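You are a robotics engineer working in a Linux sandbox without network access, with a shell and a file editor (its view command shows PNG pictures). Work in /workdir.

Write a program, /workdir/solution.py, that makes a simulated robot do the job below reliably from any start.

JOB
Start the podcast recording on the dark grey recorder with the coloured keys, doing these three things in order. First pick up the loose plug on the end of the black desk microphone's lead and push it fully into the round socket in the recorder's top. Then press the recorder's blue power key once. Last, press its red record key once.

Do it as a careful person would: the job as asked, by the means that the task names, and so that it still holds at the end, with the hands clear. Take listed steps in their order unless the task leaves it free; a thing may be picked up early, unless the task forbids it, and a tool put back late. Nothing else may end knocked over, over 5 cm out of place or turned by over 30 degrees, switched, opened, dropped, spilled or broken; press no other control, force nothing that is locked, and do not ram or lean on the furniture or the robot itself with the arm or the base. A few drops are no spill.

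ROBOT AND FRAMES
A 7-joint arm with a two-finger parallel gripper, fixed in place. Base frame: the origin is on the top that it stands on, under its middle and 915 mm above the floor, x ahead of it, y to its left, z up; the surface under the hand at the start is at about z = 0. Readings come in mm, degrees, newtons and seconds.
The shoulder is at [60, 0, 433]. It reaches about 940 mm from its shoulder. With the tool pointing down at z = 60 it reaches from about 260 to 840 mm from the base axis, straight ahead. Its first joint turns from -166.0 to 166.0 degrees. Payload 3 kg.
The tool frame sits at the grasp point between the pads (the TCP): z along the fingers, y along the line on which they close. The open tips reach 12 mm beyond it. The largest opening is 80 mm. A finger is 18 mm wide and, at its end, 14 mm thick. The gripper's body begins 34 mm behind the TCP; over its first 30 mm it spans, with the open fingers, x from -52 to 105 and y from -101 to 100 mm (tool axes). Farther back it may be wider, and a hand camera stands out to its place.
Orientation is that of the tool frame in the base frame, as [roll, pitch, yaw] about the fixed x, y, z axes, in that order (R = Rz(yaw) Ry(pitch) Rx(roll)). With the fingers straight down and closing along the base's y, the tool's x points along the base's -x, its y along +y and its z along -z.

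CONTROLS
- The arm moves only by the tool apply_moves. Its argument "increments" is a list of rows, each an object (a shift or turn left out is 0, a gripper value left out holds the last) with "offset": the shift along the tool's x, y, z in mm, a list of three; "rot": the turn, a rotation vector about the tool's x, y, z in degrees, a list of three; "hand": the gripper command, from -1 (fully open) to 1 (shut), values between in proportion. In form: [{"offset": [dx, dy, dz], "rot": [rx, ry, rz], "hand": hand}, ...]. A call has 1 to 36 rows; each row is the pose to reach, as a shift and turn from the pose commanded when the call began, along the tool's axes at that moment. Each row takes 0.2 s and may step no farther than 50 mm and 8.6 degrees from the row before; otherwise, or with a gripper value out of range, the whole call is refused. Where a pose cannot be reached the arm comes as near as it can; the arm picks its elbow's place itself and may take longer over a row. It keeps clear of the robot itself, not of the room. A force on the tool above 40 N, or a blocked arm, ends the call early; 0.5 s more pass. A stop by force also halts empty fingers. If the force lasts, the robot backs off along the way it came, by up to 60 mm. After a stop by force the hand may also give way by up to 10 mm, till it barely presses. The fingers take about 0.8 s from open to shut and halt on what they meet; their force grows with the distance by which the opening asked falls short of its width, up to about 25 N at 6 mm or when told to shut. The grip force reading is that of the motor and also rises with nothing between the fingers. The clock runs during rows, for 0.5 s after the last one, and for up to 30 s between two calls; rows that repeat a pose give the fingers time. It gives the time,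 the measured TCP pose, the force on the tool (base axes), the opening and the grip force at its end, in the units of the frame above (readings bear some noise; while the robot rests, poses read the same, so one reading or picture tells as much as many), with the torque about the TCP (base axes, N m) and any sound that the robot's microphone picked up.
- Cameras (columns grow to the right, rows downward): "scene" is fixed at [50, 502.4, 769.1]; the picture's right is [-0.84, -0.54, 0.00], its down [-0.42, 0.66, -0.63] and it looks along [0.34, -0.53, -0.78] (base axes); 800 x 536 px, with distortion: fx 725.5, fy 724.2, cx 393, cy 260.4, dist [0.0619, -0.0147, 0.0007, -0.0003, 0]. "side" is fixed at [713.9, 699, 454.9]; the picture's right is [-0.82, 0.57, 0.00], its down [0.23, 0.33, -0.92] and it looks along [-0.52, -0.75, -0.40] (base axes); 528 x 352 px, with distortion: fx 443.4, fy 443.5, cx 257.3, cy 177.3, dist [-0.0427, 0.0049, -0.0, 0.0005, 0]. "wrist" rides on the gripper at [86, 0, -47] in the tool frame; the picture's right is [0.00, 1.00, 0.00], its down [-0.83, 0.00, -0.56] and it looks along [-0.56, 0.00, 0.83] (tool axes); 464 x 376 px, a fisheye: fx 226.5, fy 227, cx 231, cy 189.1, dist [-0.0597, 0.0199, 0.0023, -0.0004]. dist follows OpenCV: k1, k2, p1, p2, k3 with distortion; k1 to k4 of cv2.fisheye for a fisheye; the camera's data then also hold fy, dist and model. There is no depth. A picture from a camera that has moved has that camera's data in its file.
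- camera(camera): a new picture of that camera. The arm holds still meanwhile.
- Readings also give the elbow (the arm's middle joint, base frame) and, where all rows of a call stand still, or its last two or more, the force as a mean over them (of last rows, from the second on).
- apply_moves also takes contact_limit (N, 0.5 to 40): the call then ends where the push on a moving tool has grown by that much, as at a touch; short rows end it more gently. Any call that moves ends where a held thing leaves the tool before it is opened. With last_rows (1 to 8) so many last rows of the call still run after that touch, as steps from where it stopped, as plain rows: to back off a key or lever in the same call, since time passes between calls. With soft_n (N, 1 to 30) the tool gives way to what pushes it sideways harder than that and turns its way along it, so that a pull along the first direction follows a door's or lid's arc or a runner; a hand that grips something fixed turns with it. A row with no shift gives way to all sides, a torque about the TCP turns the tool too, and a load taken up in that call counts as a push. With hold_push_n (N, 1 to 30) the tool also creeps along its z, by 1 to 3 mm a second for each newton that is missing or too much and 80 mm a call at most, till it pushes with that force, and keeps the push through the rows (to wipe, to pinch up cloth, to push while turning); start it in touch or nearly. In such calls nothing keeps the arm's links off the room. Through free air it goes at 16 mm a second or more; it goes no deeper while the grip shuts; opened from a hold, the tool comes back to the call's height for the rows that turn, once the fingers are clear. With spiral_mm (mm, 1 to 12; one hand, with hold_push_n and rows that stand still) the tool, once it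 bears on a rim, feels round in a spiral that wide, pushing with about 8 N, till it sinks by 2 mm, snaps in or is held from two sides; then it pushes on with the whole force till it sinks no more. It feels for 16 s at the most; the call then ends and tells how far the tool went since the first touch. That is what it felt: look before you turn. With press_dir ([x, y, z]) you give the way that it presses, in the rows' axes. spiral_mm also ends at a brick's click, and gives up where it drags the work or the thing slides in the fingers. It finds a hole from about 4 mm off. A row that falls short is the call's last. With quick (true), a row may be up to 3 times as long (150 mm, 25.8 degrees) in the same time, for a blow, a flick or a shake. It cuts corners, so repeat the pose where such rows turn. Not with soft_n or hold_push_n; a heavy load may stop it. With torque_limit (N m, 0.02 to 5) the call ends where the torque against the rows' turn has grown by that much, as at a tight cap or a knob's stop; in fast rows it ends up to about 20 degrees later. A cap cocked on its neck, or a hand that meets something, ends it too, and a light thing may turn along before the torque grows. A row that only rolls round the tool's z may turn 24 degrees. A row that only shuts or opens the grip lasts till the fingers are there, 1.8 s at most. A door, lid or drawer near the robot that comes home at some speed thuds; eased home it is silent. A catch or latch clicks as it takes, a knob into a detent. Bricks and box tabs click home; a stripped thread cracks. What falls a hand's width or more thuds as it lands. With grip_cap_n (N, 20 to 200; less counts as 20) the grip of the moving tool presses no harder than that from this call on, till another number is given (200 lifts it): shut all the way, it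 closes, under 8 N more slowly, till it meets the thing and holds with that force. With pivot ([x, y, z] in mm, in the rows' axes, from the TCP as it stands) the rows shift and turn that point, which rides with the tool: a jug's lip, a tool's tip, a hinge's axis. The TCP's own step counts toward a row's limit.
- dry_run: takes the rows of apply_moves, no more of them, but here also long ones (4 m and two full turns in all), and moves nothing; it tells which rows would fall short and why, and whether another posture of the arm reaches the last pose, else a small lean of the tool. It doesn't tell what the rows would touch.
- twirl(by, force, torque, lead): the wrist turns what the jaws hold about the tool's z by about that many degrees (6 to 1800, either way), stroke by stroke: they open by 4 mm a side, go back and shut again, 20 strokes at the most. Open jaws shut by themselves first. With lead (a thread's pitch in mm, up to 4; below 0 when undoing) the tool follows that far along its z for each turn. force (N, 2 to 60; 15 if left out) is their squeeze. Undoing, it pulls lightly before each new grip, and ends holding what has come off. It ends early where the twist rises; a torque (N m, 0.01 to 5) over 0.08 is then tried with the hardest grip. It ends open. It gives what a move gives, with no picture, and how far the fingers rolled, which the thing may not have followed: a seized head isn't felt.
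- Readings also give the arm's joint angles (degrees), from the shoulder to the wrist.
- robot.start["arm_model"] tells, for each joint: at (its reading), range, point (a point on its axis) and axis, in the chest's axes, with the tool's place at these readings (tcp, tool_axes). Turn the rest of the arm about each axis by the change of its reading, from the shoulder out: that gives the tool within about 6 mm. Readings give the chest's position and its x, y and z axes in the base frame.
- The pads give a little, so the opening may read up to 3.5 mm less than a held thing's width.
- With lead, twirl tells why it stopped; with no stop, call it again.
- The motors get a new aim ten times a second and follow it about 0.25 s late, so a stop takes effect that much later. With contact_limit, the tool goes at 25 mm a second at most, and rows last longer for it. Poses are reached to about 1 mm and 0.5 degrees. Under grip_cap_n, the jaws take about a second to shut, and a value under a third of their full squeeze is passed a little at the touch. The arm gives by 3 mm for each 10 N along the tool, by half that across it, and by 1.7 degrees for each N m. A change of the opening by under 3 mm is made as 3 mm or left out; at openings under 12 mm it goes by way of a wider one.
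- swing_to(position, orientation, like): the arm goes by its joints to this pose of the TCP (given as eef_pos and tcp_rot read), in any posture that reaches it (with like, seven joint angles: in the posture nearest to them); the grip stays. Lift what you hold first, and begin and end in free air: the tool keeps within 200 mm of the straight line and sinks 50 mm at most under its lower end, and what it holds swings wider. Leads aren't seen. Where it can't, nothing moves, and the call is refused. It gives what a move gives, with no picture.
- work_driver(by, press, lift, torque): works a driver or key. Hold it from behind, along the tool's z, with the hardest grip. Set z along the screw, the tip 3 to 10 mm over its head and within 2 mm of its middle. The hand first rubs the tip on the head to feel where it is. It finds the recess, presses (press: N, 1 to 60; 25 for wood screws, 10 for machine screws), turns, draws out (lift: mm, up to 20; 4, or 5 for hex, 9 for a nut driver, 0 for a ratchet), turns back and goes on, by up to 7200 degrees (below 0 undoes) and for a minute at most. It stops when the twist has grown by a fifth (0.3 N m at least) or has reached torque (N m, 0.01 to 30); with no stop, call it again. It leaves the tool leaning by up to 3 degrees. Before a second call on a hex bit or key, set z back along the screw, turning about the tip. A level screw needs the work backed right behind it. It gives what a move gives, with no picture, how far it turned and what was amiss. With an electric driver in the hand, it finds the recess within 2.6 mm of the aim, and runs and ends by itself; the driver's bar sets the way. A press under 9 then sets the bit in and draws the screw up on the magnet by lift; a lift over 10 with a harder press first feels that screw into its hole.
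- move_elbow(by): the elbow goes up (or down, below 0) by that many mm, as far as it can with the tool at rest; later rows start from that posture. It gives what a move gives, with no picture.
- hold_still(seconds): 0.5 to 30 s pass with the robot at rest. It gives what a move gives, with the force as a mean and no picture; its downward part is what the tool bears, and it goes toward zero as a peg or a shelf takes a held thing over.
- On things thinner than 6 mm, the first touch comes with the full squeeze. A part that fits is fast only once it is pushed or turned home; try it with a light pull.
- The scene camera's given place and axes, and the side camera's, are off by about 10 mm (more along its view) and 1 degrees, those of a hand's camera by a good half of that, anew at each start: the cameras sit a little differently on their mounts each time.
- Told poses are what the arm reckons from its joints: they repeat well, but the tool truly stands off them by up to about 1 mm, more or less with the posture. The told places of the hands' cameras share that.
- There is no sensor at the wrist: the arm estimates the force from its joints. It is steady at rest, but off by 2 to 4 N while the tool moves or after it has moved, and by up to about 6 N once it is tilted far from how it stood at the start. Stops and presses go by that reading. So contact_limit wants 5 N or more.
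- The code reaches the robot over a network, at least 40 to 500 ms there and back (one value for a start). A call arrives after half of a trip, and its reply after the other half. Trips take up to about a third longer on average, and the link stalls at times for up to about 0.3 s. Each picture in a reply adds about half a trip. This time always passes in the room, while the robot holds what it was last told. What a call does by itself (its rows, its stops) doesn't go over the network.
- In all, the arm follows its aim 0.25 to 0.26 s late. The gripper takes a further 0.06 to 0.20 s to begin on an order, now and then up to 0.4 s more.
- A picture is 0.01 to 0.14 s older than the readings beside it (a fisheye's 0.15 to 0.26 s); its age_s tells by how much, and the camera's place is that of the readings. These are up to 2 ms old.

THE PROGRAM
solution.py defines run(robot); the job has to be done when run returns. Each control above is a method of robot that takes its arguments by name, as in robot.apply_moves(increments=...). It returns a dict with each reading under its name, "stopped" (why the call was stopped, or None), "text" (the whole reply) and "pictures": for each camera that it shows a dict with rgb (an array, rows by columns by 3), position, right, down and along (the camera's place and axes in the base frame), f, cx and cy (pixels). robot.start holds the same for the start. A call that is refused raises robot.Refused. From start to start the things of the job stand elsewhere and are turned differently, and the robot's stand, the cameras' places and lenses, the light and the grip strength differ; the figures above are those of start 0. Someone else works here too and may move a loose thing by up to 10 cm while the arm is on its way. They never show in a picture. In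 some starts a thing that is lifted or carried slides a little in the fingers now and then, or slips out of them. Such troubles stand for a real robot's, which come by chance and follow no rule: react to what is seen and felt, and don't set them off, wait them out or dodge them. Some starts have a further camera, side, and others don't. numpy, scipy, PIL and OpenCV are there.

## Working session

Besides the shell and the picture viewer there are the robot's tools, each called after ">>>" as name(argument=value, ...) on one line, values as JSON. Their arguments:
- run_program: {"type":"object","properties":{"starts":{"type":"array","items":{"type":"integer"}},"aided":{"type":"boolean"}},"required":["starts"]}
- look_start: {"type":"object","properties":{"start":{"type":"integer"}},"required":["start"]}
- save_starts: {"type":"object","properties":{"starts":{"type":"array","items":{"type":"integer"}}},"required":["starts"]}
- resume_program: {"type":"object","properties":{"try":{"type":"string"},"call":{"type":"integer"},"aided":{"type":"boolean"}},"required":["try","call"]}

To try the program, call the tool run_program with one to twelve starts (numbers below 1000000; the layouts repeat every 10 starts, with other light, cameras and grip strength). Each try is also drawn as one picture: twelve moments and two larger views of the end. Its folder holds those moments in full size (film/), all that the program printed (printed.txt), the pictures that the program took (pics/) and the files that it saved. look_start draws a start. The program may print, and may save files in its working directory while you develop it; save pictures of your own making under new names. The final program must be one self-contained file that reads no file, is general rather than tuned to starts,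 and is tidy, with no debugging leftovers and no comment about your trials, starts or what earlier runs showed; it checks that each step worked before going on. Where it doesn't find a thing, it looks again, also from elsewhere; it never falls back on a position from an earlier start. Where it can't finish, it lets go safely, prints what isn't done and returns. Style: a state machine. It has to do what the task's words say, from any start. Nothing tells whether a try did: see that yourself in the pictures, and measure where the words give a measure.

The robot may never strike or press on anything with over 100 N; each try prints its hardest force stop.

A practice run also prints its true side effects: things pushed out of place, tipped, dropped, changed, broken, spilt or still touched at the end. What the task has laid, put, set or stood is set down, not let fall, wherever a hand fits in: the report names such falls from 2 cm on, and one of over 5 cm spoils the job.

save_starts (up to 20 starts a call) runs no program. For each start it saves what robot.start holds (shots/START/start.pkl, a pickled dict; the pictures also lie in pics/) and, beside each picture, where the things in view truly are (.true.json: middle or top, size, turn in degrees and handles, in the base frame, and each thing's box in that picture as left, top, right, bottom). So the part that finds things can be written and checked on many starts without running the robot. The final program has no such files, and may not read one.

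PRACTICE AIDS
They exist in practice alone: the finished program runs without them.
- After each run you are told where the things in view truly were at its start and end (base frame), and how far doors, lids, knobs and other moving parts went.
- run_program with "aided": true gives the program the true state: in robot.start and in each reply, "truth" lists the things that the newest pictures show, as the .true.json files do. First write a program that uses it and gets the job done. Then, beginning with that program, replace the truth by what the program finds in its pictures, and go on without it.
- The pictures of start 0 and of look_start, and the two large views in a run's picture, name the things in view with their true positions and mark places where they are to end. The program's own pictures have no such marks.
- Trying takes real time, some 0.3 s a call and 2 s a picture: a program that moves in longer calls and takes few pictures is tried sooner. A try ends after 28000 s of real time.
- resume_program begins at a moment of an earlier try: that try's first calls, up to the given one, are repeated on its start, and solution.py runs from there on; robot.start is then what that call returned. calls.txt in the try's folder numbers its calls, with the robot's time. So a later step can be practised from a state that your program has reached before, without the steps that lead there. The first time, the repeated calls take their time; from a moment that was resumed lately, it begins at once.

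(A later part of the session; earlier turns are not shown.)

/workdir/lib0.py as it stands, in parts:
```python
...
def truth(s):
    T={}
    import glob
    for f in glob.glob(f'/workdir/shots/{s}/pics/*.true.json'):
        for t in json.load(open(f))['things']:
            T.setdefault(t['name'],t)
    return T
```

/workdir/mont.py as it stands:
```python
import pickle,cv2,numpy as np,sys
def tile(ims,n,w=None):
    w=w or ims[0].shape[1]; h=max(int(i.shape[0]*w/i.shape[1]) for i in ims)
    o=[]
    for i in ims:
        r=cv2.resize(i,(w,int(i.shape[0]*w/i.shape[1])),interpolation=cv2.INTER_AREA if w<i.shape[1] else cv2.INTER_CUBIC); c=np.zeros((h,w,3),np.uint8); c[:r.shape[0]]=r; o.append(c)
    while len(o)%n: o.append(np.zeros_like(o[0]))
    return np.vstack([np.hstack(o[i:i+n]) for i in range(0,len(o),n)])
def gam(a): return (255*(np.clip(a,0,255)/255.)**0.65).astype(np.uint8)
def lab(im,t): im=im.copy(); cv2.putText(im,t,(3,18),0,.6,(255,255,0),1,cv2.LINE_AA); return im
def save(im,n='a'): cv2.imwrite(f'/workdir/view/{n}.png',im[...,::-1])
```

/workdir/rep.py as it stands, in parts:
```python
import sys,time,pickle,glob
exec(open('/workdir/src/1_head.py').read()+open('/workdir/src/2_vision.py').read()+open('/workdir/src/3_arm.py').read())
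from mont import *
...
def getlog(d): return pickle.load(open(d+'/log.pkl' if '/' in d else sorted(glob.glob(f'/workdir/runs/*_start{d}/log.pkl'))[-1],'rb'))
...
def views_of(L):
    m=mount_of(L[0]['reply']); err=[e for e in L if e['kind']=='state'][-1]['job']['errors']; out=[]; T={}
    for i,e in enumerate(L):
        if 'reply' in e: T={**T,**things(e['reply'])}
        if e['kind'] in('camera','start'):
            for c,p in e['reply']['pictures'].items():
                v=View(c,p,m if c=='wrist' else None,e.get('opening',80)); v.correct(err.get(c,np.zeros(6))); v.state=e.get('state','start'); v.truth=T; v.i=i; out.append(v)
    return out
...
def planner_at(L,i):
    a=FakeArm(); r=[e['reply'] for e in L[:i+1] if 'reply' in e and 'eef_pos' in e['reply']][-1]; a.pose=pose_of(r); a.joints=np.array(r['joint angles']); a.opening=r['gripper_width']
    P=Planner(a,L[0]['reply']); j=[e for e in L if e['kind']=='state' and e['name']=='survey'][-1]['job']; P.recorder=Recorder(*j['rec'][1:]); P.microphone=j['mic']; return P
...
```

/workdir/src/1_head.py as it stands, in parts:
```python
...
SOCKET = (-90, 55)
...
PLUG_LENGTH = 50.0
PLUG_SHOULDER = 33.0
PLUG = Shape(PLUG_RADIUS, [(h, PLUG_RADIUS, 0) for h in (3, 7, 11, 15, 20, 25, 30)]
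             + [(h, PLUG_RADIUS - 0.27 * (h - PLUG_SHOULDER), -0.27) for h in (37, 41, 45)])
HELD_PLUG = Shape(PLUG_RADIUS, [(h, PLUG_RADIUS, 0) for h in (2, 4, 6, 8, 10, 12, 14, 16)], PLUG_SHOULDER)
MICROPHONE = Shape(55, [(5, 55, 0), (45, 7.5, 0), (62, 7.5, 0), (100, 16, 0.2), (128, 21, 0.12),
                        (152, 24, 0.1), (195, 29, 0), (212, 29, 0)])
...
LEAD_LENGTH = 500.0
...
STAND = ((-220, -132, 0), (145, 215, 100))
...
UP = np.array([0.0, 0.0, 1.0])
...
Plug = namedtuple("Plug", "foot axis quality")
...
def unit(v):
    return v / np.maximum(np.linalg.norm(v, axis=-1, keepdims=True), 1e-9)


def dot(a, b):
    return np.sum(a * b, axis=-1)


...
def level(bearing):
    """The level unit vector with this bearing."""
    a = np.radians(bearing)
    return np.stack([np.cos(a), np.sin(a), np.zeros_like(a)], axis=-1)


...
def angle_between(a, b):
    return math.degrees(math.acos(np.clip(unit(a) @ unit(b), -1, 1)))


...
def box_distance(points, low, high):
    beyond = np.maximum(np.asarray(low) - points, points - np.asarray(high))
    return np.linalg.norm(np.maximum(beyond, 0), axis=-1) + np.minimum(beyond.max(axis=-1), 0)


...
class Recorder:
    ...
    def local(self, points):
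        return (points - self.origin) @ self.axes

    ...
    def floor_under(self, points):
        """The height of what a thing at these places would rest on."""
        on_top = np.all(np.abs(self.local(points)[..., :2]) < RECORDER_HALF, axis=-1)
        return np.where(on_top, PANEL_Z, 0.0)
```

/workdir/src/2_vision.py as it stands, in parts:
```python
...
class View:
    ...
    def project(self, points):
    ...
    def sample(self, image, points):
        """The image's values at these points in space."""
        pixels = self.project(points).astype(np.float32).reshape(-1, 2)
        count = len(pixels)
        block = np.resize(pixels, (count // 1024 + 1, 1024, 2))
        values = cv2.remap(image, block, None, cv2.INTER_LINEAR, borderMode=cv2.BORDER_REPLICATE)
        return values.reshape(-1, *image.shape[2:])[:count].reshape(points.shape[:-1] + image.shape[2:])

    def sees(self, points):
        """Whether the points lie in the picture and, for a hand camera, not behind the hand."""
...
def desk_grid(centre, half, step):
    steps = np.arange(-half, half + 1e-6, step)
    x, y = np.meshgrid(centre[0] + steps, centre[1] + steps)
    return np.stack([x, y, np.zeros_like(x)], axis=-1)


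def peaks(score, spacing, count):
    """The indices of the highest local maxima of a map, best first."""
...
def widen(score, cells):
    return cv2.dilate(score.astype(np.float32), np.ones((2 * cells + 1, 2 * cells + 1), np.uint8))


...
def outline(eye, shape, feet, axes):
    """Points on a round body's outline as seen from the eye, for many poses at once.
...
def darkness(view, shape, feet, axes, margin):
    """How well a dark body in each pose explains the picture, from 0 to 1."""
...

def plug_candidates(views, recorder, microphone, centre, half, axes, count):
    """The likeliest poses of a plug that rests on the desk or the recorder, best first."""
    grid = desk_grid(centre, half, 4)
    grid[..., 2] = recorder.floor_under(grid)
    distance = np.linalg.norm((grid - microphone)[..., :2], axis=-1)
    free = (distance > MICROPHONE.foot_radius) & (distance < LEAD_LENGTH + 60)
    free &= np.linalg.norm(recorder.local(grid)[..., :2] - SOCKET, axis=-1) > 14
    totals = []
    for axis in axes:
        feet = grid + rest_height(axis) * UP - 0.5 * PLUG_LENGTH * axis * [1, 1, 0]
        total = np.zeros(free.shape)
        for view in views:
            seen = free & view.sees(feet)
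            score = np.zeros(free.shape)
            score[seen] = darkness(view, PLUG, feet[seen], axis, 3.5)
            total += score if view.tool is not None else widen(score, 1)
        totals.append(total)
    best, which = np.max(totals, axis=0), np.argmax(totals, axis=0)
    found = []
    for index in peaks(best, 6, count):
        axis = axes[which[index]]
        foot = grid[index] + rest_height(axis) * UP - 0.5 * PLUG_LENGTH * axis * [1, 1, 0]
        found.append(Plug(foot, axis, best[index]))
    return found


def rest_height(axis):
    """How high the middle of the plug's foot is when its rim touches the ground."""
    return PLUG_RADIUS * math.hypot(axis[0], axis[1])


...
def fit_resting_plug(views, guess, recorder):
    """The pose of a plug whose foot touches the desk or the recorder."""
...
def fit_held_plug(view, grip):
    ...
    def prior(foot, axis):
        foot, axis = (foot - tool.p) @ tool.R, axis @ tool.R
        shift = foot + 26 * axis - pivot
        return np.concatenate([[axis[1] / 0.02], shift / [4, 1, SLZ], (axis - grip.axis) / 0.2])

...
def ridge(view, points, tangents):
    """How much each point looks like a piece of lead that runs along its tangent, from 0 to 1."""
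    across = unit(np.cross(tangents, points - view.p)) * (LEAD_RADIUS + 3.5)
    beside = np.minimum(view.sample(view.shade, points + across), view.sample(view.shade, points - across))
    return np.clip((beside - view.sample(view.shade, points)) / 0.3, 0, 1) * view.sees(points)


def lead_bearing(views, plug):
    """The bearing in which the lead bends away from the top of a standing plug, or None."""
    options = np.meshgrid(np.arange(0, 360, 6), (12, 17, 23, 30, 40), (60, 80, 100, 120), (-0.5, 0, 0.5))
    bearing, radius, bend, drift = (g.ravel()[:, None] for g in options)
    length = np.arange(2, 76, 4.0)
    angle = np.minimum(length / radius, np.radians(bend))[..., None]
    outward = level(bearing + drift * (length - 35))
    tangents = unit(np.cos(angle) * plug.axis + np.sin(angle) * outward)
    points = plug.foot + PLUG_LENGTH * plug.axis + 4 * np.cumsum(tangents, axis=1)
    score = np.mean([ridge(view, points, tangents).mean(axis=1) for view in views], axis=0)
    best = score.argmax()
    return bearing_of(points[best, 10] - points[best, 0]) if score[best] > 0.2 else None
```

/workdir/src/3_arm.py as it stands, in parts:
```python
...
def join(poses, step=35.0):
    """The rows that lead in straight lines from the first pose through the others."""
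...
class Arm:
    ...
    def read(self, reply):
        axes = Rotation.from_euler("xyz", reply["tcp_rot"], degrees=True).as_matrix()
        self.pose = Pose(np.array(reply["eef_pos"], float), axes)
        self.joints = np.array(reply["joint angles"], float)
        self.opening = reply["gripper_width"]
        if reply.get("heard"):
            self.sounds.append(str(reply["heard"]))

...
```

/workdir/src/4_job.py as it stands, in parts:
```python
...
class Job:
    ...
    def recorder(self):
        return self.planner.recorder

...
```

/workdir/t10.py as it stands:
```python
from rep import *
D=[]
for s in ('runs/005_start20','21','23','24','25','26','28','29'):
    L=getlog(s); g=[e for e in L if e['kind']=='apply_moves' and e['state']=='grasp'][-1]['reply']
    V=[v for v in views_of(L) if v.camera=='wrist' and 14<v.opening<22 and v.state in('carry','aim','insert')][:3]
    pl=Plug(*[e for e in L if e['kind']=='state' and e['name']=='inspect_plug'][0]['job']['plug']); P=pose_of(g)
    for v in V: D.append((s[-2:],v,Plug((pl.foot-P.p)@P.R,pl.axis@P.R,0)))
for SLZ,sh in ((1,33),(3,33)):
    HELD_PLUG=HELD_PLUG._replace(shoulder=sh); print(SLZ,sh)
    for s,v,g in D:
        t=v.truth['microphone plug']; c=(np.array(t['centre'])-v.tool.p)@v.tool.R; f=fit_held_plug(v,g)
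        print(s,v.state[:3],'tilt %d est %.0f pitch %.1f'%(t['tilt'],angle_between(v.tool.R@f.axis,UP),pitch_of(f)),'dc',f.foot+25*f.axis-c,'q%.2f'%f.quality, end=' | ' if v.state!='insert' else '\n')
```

```bash
cd /workdir && sed -i '1s/.*/exec(open("rep.py").read().split("if __name__")[0])/' t10.py && python3 t10.py
```

```text
1 33
20 car tilt 5 est 12 pitch -12.6 dc [-0.5  1.4 -0.7] q0.87 | 20 aim tilt 6 est 12 pitch -12.7 dc [-1.5  1.6 -0.2] q0.78 | 20 ins tilt 9 est 15 pitch -12.4 dc [-1.3  2.2 -1.1] q0.77
21 car tilt 4 est 7 pitch -8.9 dc [-0.1 -1.2 -0.6] q0.96 | 23 car tilt 16 est 12 pitch -1.2 dc [-1.2 -0.1 -1.5] q0.67 | 23 aim tilt 3 est 1 pitch -0.9 dc [-1.9  0.1 -1.1] q0.88 | 23 ins tilt 6 est 11 pitch -1.3 dc [-1.1  0.8 -1.2] q0.79
24 car tilt 7 est 13 pitch -12.4 dc [ 1.2  1.1 -1. ] q0.81 | 24 aim tilt 6 est 1 pitch 1.0 dc [ 0.  -0.8  0.7] q0.86 | 24 ins tilt 9 est 5 pitch -2.1 dc [15.5 -0.6 -0.2] q0.50
25 car tilt 0 est 6 pitch -7.5 dc [-2.6 -0.4  0.6] q0.93 | 25 aim tilt 2 est 5 pitch -5.2 dc [-1.3  0.1  0.4] q0.68 | 25 ins tilt 11 est 16 pitch -7.5 dc [-0.9  0.5 -1.1] q0.72
26 car tilt 11 est 15 pitch -15.6 dc [ 2.3 -0.9 -2.7] q0.71 | 26 aim tilt 11 est 14 pitch -14.3 dc [ 0.1 -1.3 -3.2] q0.83 | 26 ins tilt 10 est 14 pitch -14.6 dc [ 0.5 -1.4 -4.2] q0.64
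28 car tilt 1 est 4 pitch -7.5 dc [-0.3 -0.2 -1.6] q0.63 | 28 aim tilt 3 est 8 pitch -7.9 dc [-0.2  1.  -0.9] q0.78 | 28 ins tilt 4 est 9 pitch -8.4 dc [-0.1  1.  -1.2] q0.52
29 car tilt 6 est 14 pitch -13.9 dc [-2.1  0.6 -0.5] q0.96 | 29 aim tilt 6 est 14 pitch -14.1 dc [-2.5  0.3 -1. ] q0.79 | 29 ins tilt 9 est 6 pitch -2.6 dc [13.6 -0.9  2.6] q0.47
3 33
20 car tilt 5 est 10 pitch -10.4 dc [ 1.2  1.4 -1.9] q0.77 | 20 aim tilt 6 est 9 pitch -9.4 dc [ 1.   1.5 -2.1] q0.82 | 20 ins tilt 9 est 11 pitch -8.5 dc [ 1.7  2.1 -3.2] q0.77
21 car tilt 4 est 9 pitch -11.0 dc [-2.2 -1.   1.3] q0.96 | 23 car tilt 16 est 11 pitch -2.7 dc [-2.9 -0.1 -0.2] q0.79 | 23 aim tilt 3 est 4 pitch -3.7 dc [-5.   0.2  1.3] q1.00 | 23 ins tilt 6 est 14 pitch -4.2 dc [-4.3  0.8  1.3] q0.88
24 car tilt 7 est 8 pitch -7.5 dc [ 5.   1.3 -3.7] q0.85 | 24 aim tilt 6 est 1 pitch -0.3 dc [-1.5 -0.7  1.8] q0.87 | 24 ins tilt 9 est 10 pitch -8.0 dc [9.1 0.6 5.5] q0.47
25 car tilt 0 est 10 pitch -11.9 dc [-6.8 -0.7  4. ] q1.00 | 25 aim tilt 2 est 6 pitch -6.5 dc [-3.1 -0.   1.9] q0.73 | 25 ins tilt 11 est 15 pitch -6.6 dc [ 0.2  0.6 -1.9] q0.71
26 car tilt 11 est 10 pitch -10.4 dc [ 5.9 -0.7 -5.4] q0.71 | 26 aim tilt 11 est 14 pitch -13.7 dc [ 0.5 -1.3 -3.5] q0.83 | 26 ins tilt 10 est 11 pitch -12.3 dc [ 2.4 -1.4 -5.5] q0.67
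28 car tilt 1 est 4 pitch -6.9 dc [ 0.2 -0.2 -2. ] q0.63 | 28 aim tilt 3 est 8 pitch -8.1 dc [-0.4  1.  -0.8] q0.75 | 28 ins tilt 4 est 9 pitch -8.0 dc [ 0.2  1.  -1.3] q0.52
29 car tilt 6 est 13 pitch -12.8 dc [-1.3  0.6 -1. ] q0.96 | 29 aim tilt 6 est 12 pitch -12.1 dc [-1.2  0.3 -2. ] q0.78 | 29 ins tilt 9 est 15 pitch -11.3 dc [ 5.4 -0.2  9.8] q0.61
```

```bash
cd /workdir && sed -i 's/((1,33),(3,33))/((1,35),(2,35))/' t10.py && sed -i "s/ if v.state!='insert' else/ if v.state!='insert' else/" t10.py && python3 t10.py | sed 's/ pitch / p/g; s/tilt //g'
```

```text
1 35
20 car 5 est 6 p-6.9 dc [-0.3  1.7  0.1] q0.96 | 20 aim 6 est 7 p-7.0 dc [-1.3  1.6  0.6] q0.96 | 20 ins 9 est 9 p-6.2 dc [-0.6  2.2 -0.6] q0.77
21 car 4 est 4 p-4.1 dc [ 0.7 -1.  -0.2] q0.96 | 23 car 16 est 16 p3.4 dc [-0.2  0.2 -1.2] q0.64 | 23 aim 3 est 3 p3.3 dc [-1.   0.3 -0.7] q0.96 | 23 ins 6 est 6 p2.9 dc [-0.2  0.9 -0.8] q0.80
24 car 7 est 6 p-5.6 dc [ 1.9  0.9 -0.6] q0.82 | 24 aim 6 est 6 p5.6 dc [ 1.3 -0.7  0.8] q0.86 | 24 ins 9 est 5 p-3.0 dc [15.  -0.7  0. ] q0.53
25 car 0 est 1 p-2.5 dc [-1.5 -0.9  0.8] q0.92 | 25 aim 2 est 2 p-1.8 dc [-0.7 -0.5  0.6] q0.72 | 25 ins 11 est 11 p-1.7 dc [ 0.5 -0.2 -1. ] q0.70
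26 car 11 est 9 p-9.1 dc [ 2.7 -1.  -2.1] q0.71 | 26 aim 11 est 9 p-8.6 dc [ 0.2 -1.1 -2.3] q0.92 | 26 ins 10 est 7 p-8.3 dc [ 1.7 -1.3 -3.9] q0.64
28 car 1 est 2 p-2.2 dc [ 0.7 -0.3 -1.3] q0.62 | 28 aim 3 est 3 p-2.5 dc [ 0.6  1.  -0.6] q0.83 | 28 ins 4 est 4 p-3.1 dc [ 1.   1.2 -1. ] q0.52
29 car 6 est 8 p-7.4 dc [-0.9  0.6 -0.2] q0.96 | 29 aim 6 est 8 p-8.2 dc [-2.2  0.6 -0.3] q0.96 | 29 ins 9 est 4 p-0.4 dc [ 5.7 -0.3  1.3] q0.45
2 35
20 car 5 est 7 p-7.4 dc [-0.7  1.7  0.4] q0.96 | 20 aim 6 est 6 p-6.2 dc [-0.7  1.6  0.1] q0.96 | 20 ins 9 est 8 p-5.5 dc [ 0.2  2.1 -1.2] q0.82
21 car 4 est 5 p-5.8 dc [-1.1 -1.   1.4] q0.96 | 23 car 16 est 15 p2.3 dc [-1.5  0.2 -0.2] q0.64 | 23 aim 3 est 2 p1.6 dc [-3.2  0.2  1. ] q1.00 | 23 ins 6 est 8 p1.0 dc [-2.5  0.9  1. ] q0.88
24 car 7 est 4 p-4.3 dc [ 3.1  1.  -1.4] q0.82 | 24 aim 6 est 5 p4.9 dc [ 0.3 -0.8  1.6] q0.86 | 24 ins 9 est 4 p-2.0 dc [13.2 -0.   2.2] q0.55
25 car 0 est 3 p-4.8 dc [-4.  -0.8  2.8] q0.96 | 25 aim 2 est 2 p-2.2 dc [-2.1 -0.2  2. ] q0.68 | 25 ins 11 est 10 p-1.2 dc [ 1.3  0.  -1.7] q0.69
26 car 11 est 7 p-7.0 dc [ 4.4 -0.9 -3.4] q0.67 | 26 aim 11 est 11 p-10.7 dc [-1.5 -1.1 -1. ] q1.00 | 26 ins 10 est 7 p-7.6 dc [ 2.3 -1.3 -4.4] q0.65
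28 car 1 est 1 p-2.4 dc [ 0.4 -0.2 -1.1] q0.62 | 28 aim 3 est 3 p-3.3 dc [-0.3  0.8  0.2] q0.82 | 28 ins 4 est 4 p-2.9 dc [ 0.7  0.9 -0.6] q0.50
29 car 6 est 7 p-7.2 dc [-0.8  0.6 -0.3] q0.96 | 29 aim 6 est 9 p-9.0 dc [-2.8  0.7  0.2] q0.96 | 29 ins 9 est 6 p-2.7 dc [1.7 0.3 4.1] q0.61
```

```bash
cd /workdir && python3 - <<'EOF'
p='src/1_head.py'; s=open(p).read()
s=s.replace("PLUG_SHOULDER = 33.0","PLUG_SHOULDER = 35.0").replace("PLUG_RADIUS - 0.27 * (h - PLUG_SHOULDER), -0.27) for h in (37, 41, 45)","PLUG_RADIUS - 0.3 * (h - PLUG_SHOULDER), -0.3) for h in (38, 42, 46)")
open(p,'w').write(s)
p='src/2_vision.py'; s=open(p).read()
s=s.replace("[4, 1, SLZ]","[4, 1, 1.3]")
old=s[s.index("def plug_candidates"):s.index("def rest_height")]
new='''def plug_candidates(views, recorder, microphone, centre, half, count):
    """The likeliest poses of a plug that stands or lies on the desk or the recorder, best first."""
    grid = desk_grid(centre, half, 4)
    grid[..., 2] = recorder.floor_under(grid)
    distance = np.linalg.norm((grid - microphone)[..., :2], axis=-1)
    free = (distance > MICROPHONE.foot_radius) & (distance < LEAD_LENGTH) & (box_distance(grid, *STAND) > 10)
    free &= np.linalg.norm(recorder.local(grid)[..., :2] - SOCKET, axis=-1) > 14
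    middles, ring = grid + 12 * UP, 30 * level(np.arange(0, 360, 45.0))
    free &= sum((np.median(view.sample(view.shade, middles[..., None, :] + ring), axis=-1)
                 - view.sample(view.shade, middles) > 0.12) & view.sees(middles)
                for view in views) >= (len(views) + 1) // 3
    axes = [UP, *level(np.arange(0, 360, 15.0))]
    totals = np.zeros((len(axes), *free.shape))
    feet = [grid + rest_height(axis) * UP - 20 * axis * [1, 1, 0] for axis in axes]
    for total, axis, foot in zip(totals, axes, feet):
        for view in views:
            seen = free & view.sees(middles)
            score = np.zeros(free.shape)
            score[seen] = darkness(view, PLUG, foot[seen], axis, 3.5)
            total += score if view.tool is not None else widen(score, 1)
    best, which = totals.max(axis=0), totals.argmax(axis=0)
    return [Plug(feet[which[index]][index], axes[which[index]], best[index]) for index in peaks(best, 6, count)]


'''
s=s.replace(old,new)
old=s[s.index("def lead_bearing"):]
new='''def trace_lead(views, plug, recorder, length=100):
    """Follow the lead from the plug's top; returns points 4 mm apart and how well they show, from 0 to 1."""
    spokes = level(np.arange(0, 360, 45.0))[:, :2]
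    bends = np.r_[[[0, 0]], 0.1 * spokes, 0.25 * spokes, 0.45 * spokes]
    paths, tangents, scores = (plug.foot + PLUG_LENGTH * plug.axis)[None, None], plug.axis[None], np.zeros(1)
    for _ in range(length // 4):
        side = unit(np.cross(tangents, [0.6, 0.7, 0.39]))
        bent = unit(tangents[:, None] + bends @ np.stack([side, np.cross(tangents, side)], axis=1)).reshape(-1, 3)
        parent = np.repeat(np.arange(len(paths)), len(bends))
        points = paths[parent, -1] + 4 * bent
        gain = np.mean([ridge(view, points, bent) for view in views], axis=0)
        gain -= 1.5 * np.tile(dot(bends, bends), len(paths)) + (points[:, 2] < recorder.floor_under(points))
        total = scores[parent] + gain
        order = np.argsort(-total)
        _, distinct = np.unique(np.round(np.c_[points / 1.5, bent / 0.15])[order], axis=0, return_index=True)
        keep = order[np.sort(distinct)[:400]]
        paths = np.concatenate([paths[parent[keep]], points[keep, None]], axis=1)
        tangents, scores = bent[keep], total[keep]
    return paths[0], scores[0] / (length // 4)
'''
s=s.replace(old,new); open(p,'w').write(s)
EOF
cat > t11.py <<'EOF'
exec(open("rep.py").read().split("if __name__")[0])
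ims=[]
def draw(v,pl,lead,txt):
    o=np.round(v.project(pl.foot+35*pl.axis)).astype(int); H=70
    im=cv2.getRectSubPix(gam(v.lens['rgb']),(2*H+1,2*H+1),(float(o[0]),float(o[1]))); im=cv2.resize(im,None,fx=2,fy=2,interpolation=cv2.INTER_CUBIC)
    P,_,_,ex=outline(v.p,PLUG,pl.foot,pl.axis)
    for q,c in [(x,(0,255,255)) for x in P[ex]]+[(x,(255,60,60)) for x in lead]:
        cv2.circle(im,tuple(np.round((v.project(q)-o+H+.25)*2).astype(int).tolist()),1,c,-1)
    return lab(im,txt)
for s in sys.argv[1:]:
    L=getlog(s); V=[v for v in views_of(L) if v.state=='inspect_plug']; P=planner_at(L,len(L)); rec=P.recorder
    for k in range(0,len(V),2):
        vs=V[k:k+2]; t=vs[0].truth['microphone plug']; c=vs[0].p+190*vs[0].R[:,2]; t0=time.time()
        G=plug_candidates(vs,rec,P.microphone,c,130,3); t1=time.time()
        F=[fit_resting_plug(vs,g,rec) for g in G]; T=[trace_lead(vs,f,rec) for f in F]; t2=time.time()
        print(s,t['tilt'],' | '.join('%.2f q%.2f l%.2f d%.2f t%.0f e%s'%(g.quality,f.quality,l[1],np.mean([darkness(v,PLUG,f.foot,f.axis,2) for v in vs]),angle_between(f.axis,UP),np.round(f.foot+25*f.axis-t['centre']).astype(int).tolist()) for g,f,l in zip(G,F,T)))
        b=np.argmax([f.quality for f in F]); ims+=[draw(v,F[b],T[b][0],s[-2:]) for v in vs]
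print(t1-t0,t2-t1); save(tile(ims,8,220))
EOF
python3 t11.py runs/005_start20 21 22 23 24 25 26 28 29
```

```text
runs/005_start20 0 1.78 q0.79 l0.95 d0.87 t1 e[-1, 1, 0] | 1.00 q0.47 l0.52 d0.32 t94 e[44, -128, -16] | 0.99 q0.53 l0.72 d0.37 t12 e[101, -63, 0]
21 4 1.97 q0.86 l0.76 d0.91 t5 e[1, -1, 0] | 0.79 q0.34 l0.96 d0.21 t74 e[41, -128, -9] | 0.74 q0.33 l0.32 d0.25 t9 e[-98, 73, -2]
22 0 2.00 q0.91 l0.88 d0.99 t3 e[0, -1, 1] | 0.93 q0.60 l0.41 d0.36 t91 e[76, -65, -13] | 0.86 q0.43 l0.44 d0.37 t5 e[118, -26, 1]
22 90 1.35 q0.91 l0.94 d0.70 t89 e[-1, 1, 0] | 0.77 q0.48 l0.47 d0.31 t23 e[134, -21, 18] | 0.67 q0.29 l0.89 d0.20 t86 e[42, -64, 43]
22 90 1.37 q0.86 l0.93 d0.62 t86 e[-1, 0, 1] | 1.00 q0.33 l0.87 d0.38 t93 e[193, -191, 43] | 0.97 q0.41 l0.53 d0.22 t13 e[157, -182, 57]
22 90 1.39 q0.91 l0.94 d0.72 t90 e[-1, 1, 0] | 0.78 q0.42 l0.47 d0.26 t19 e[140, -16, 16] | 0.67 q0.24 l0.90 d0.19 t100 e[46, -64, 39]
23 13 1.46 q0.93 l0.90 d0.91 t13 e[-1, 0, 1] | 1.07 q0.40 l0.33 d0.50 t100 e[13, 118, -24] | 1.01 q0.43 l0.11 d0.39 t73 e[-84, 62, -12]
24 0 1.99 q0.93 l0.97 d0.99 t2 e[0, 0, 1] | 1.10 q0.47 l0.25 d0.40 t94 e[113, -83, -17] | 1.05 q0.19 l0.43 d0.16 t131 e[56, -117, 9]
25 3 1.84 q0.83 l0.80 d0.91 t3 e[-1, 0, 1] | 0.63 q0.17 l0.51 d0.12 t92 e[22, -56, -16] | 0.62 q0.09 l0.41 d0.24 t104 e[55, 36, -22]
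26 0 1.75 q0.76 l0.93 d0.73 t1 e[2, 0, 0] | 1.14 q0.50 l0.10 d0.49 t105 e[106, 92, -24] | 0.98 q0.47 l0.60 d0.29 t96 e[87, -42, -16]
28 3 1.67 q0.86 l0.61 d0.88 t5 e[-1, -1, 1] | 0.99 q0.47 l0.67 d0.35 t80 e[86, -111, 33] | 0.99 q0.43 l0.18 d0.48 t86 e[-123, 63, -14]
29 0 1.92 q0.88 l0.79 d0.96 t2 e[0, 0, 0] | 1.35 q0.53 l0.46 d0.61 t90 e[-21, -116, -16] | 1.08 q0.50 l0.26 d0.49 t67 e[-4, 75, -48]
0.48841118812561035 0.9472026824951172
```

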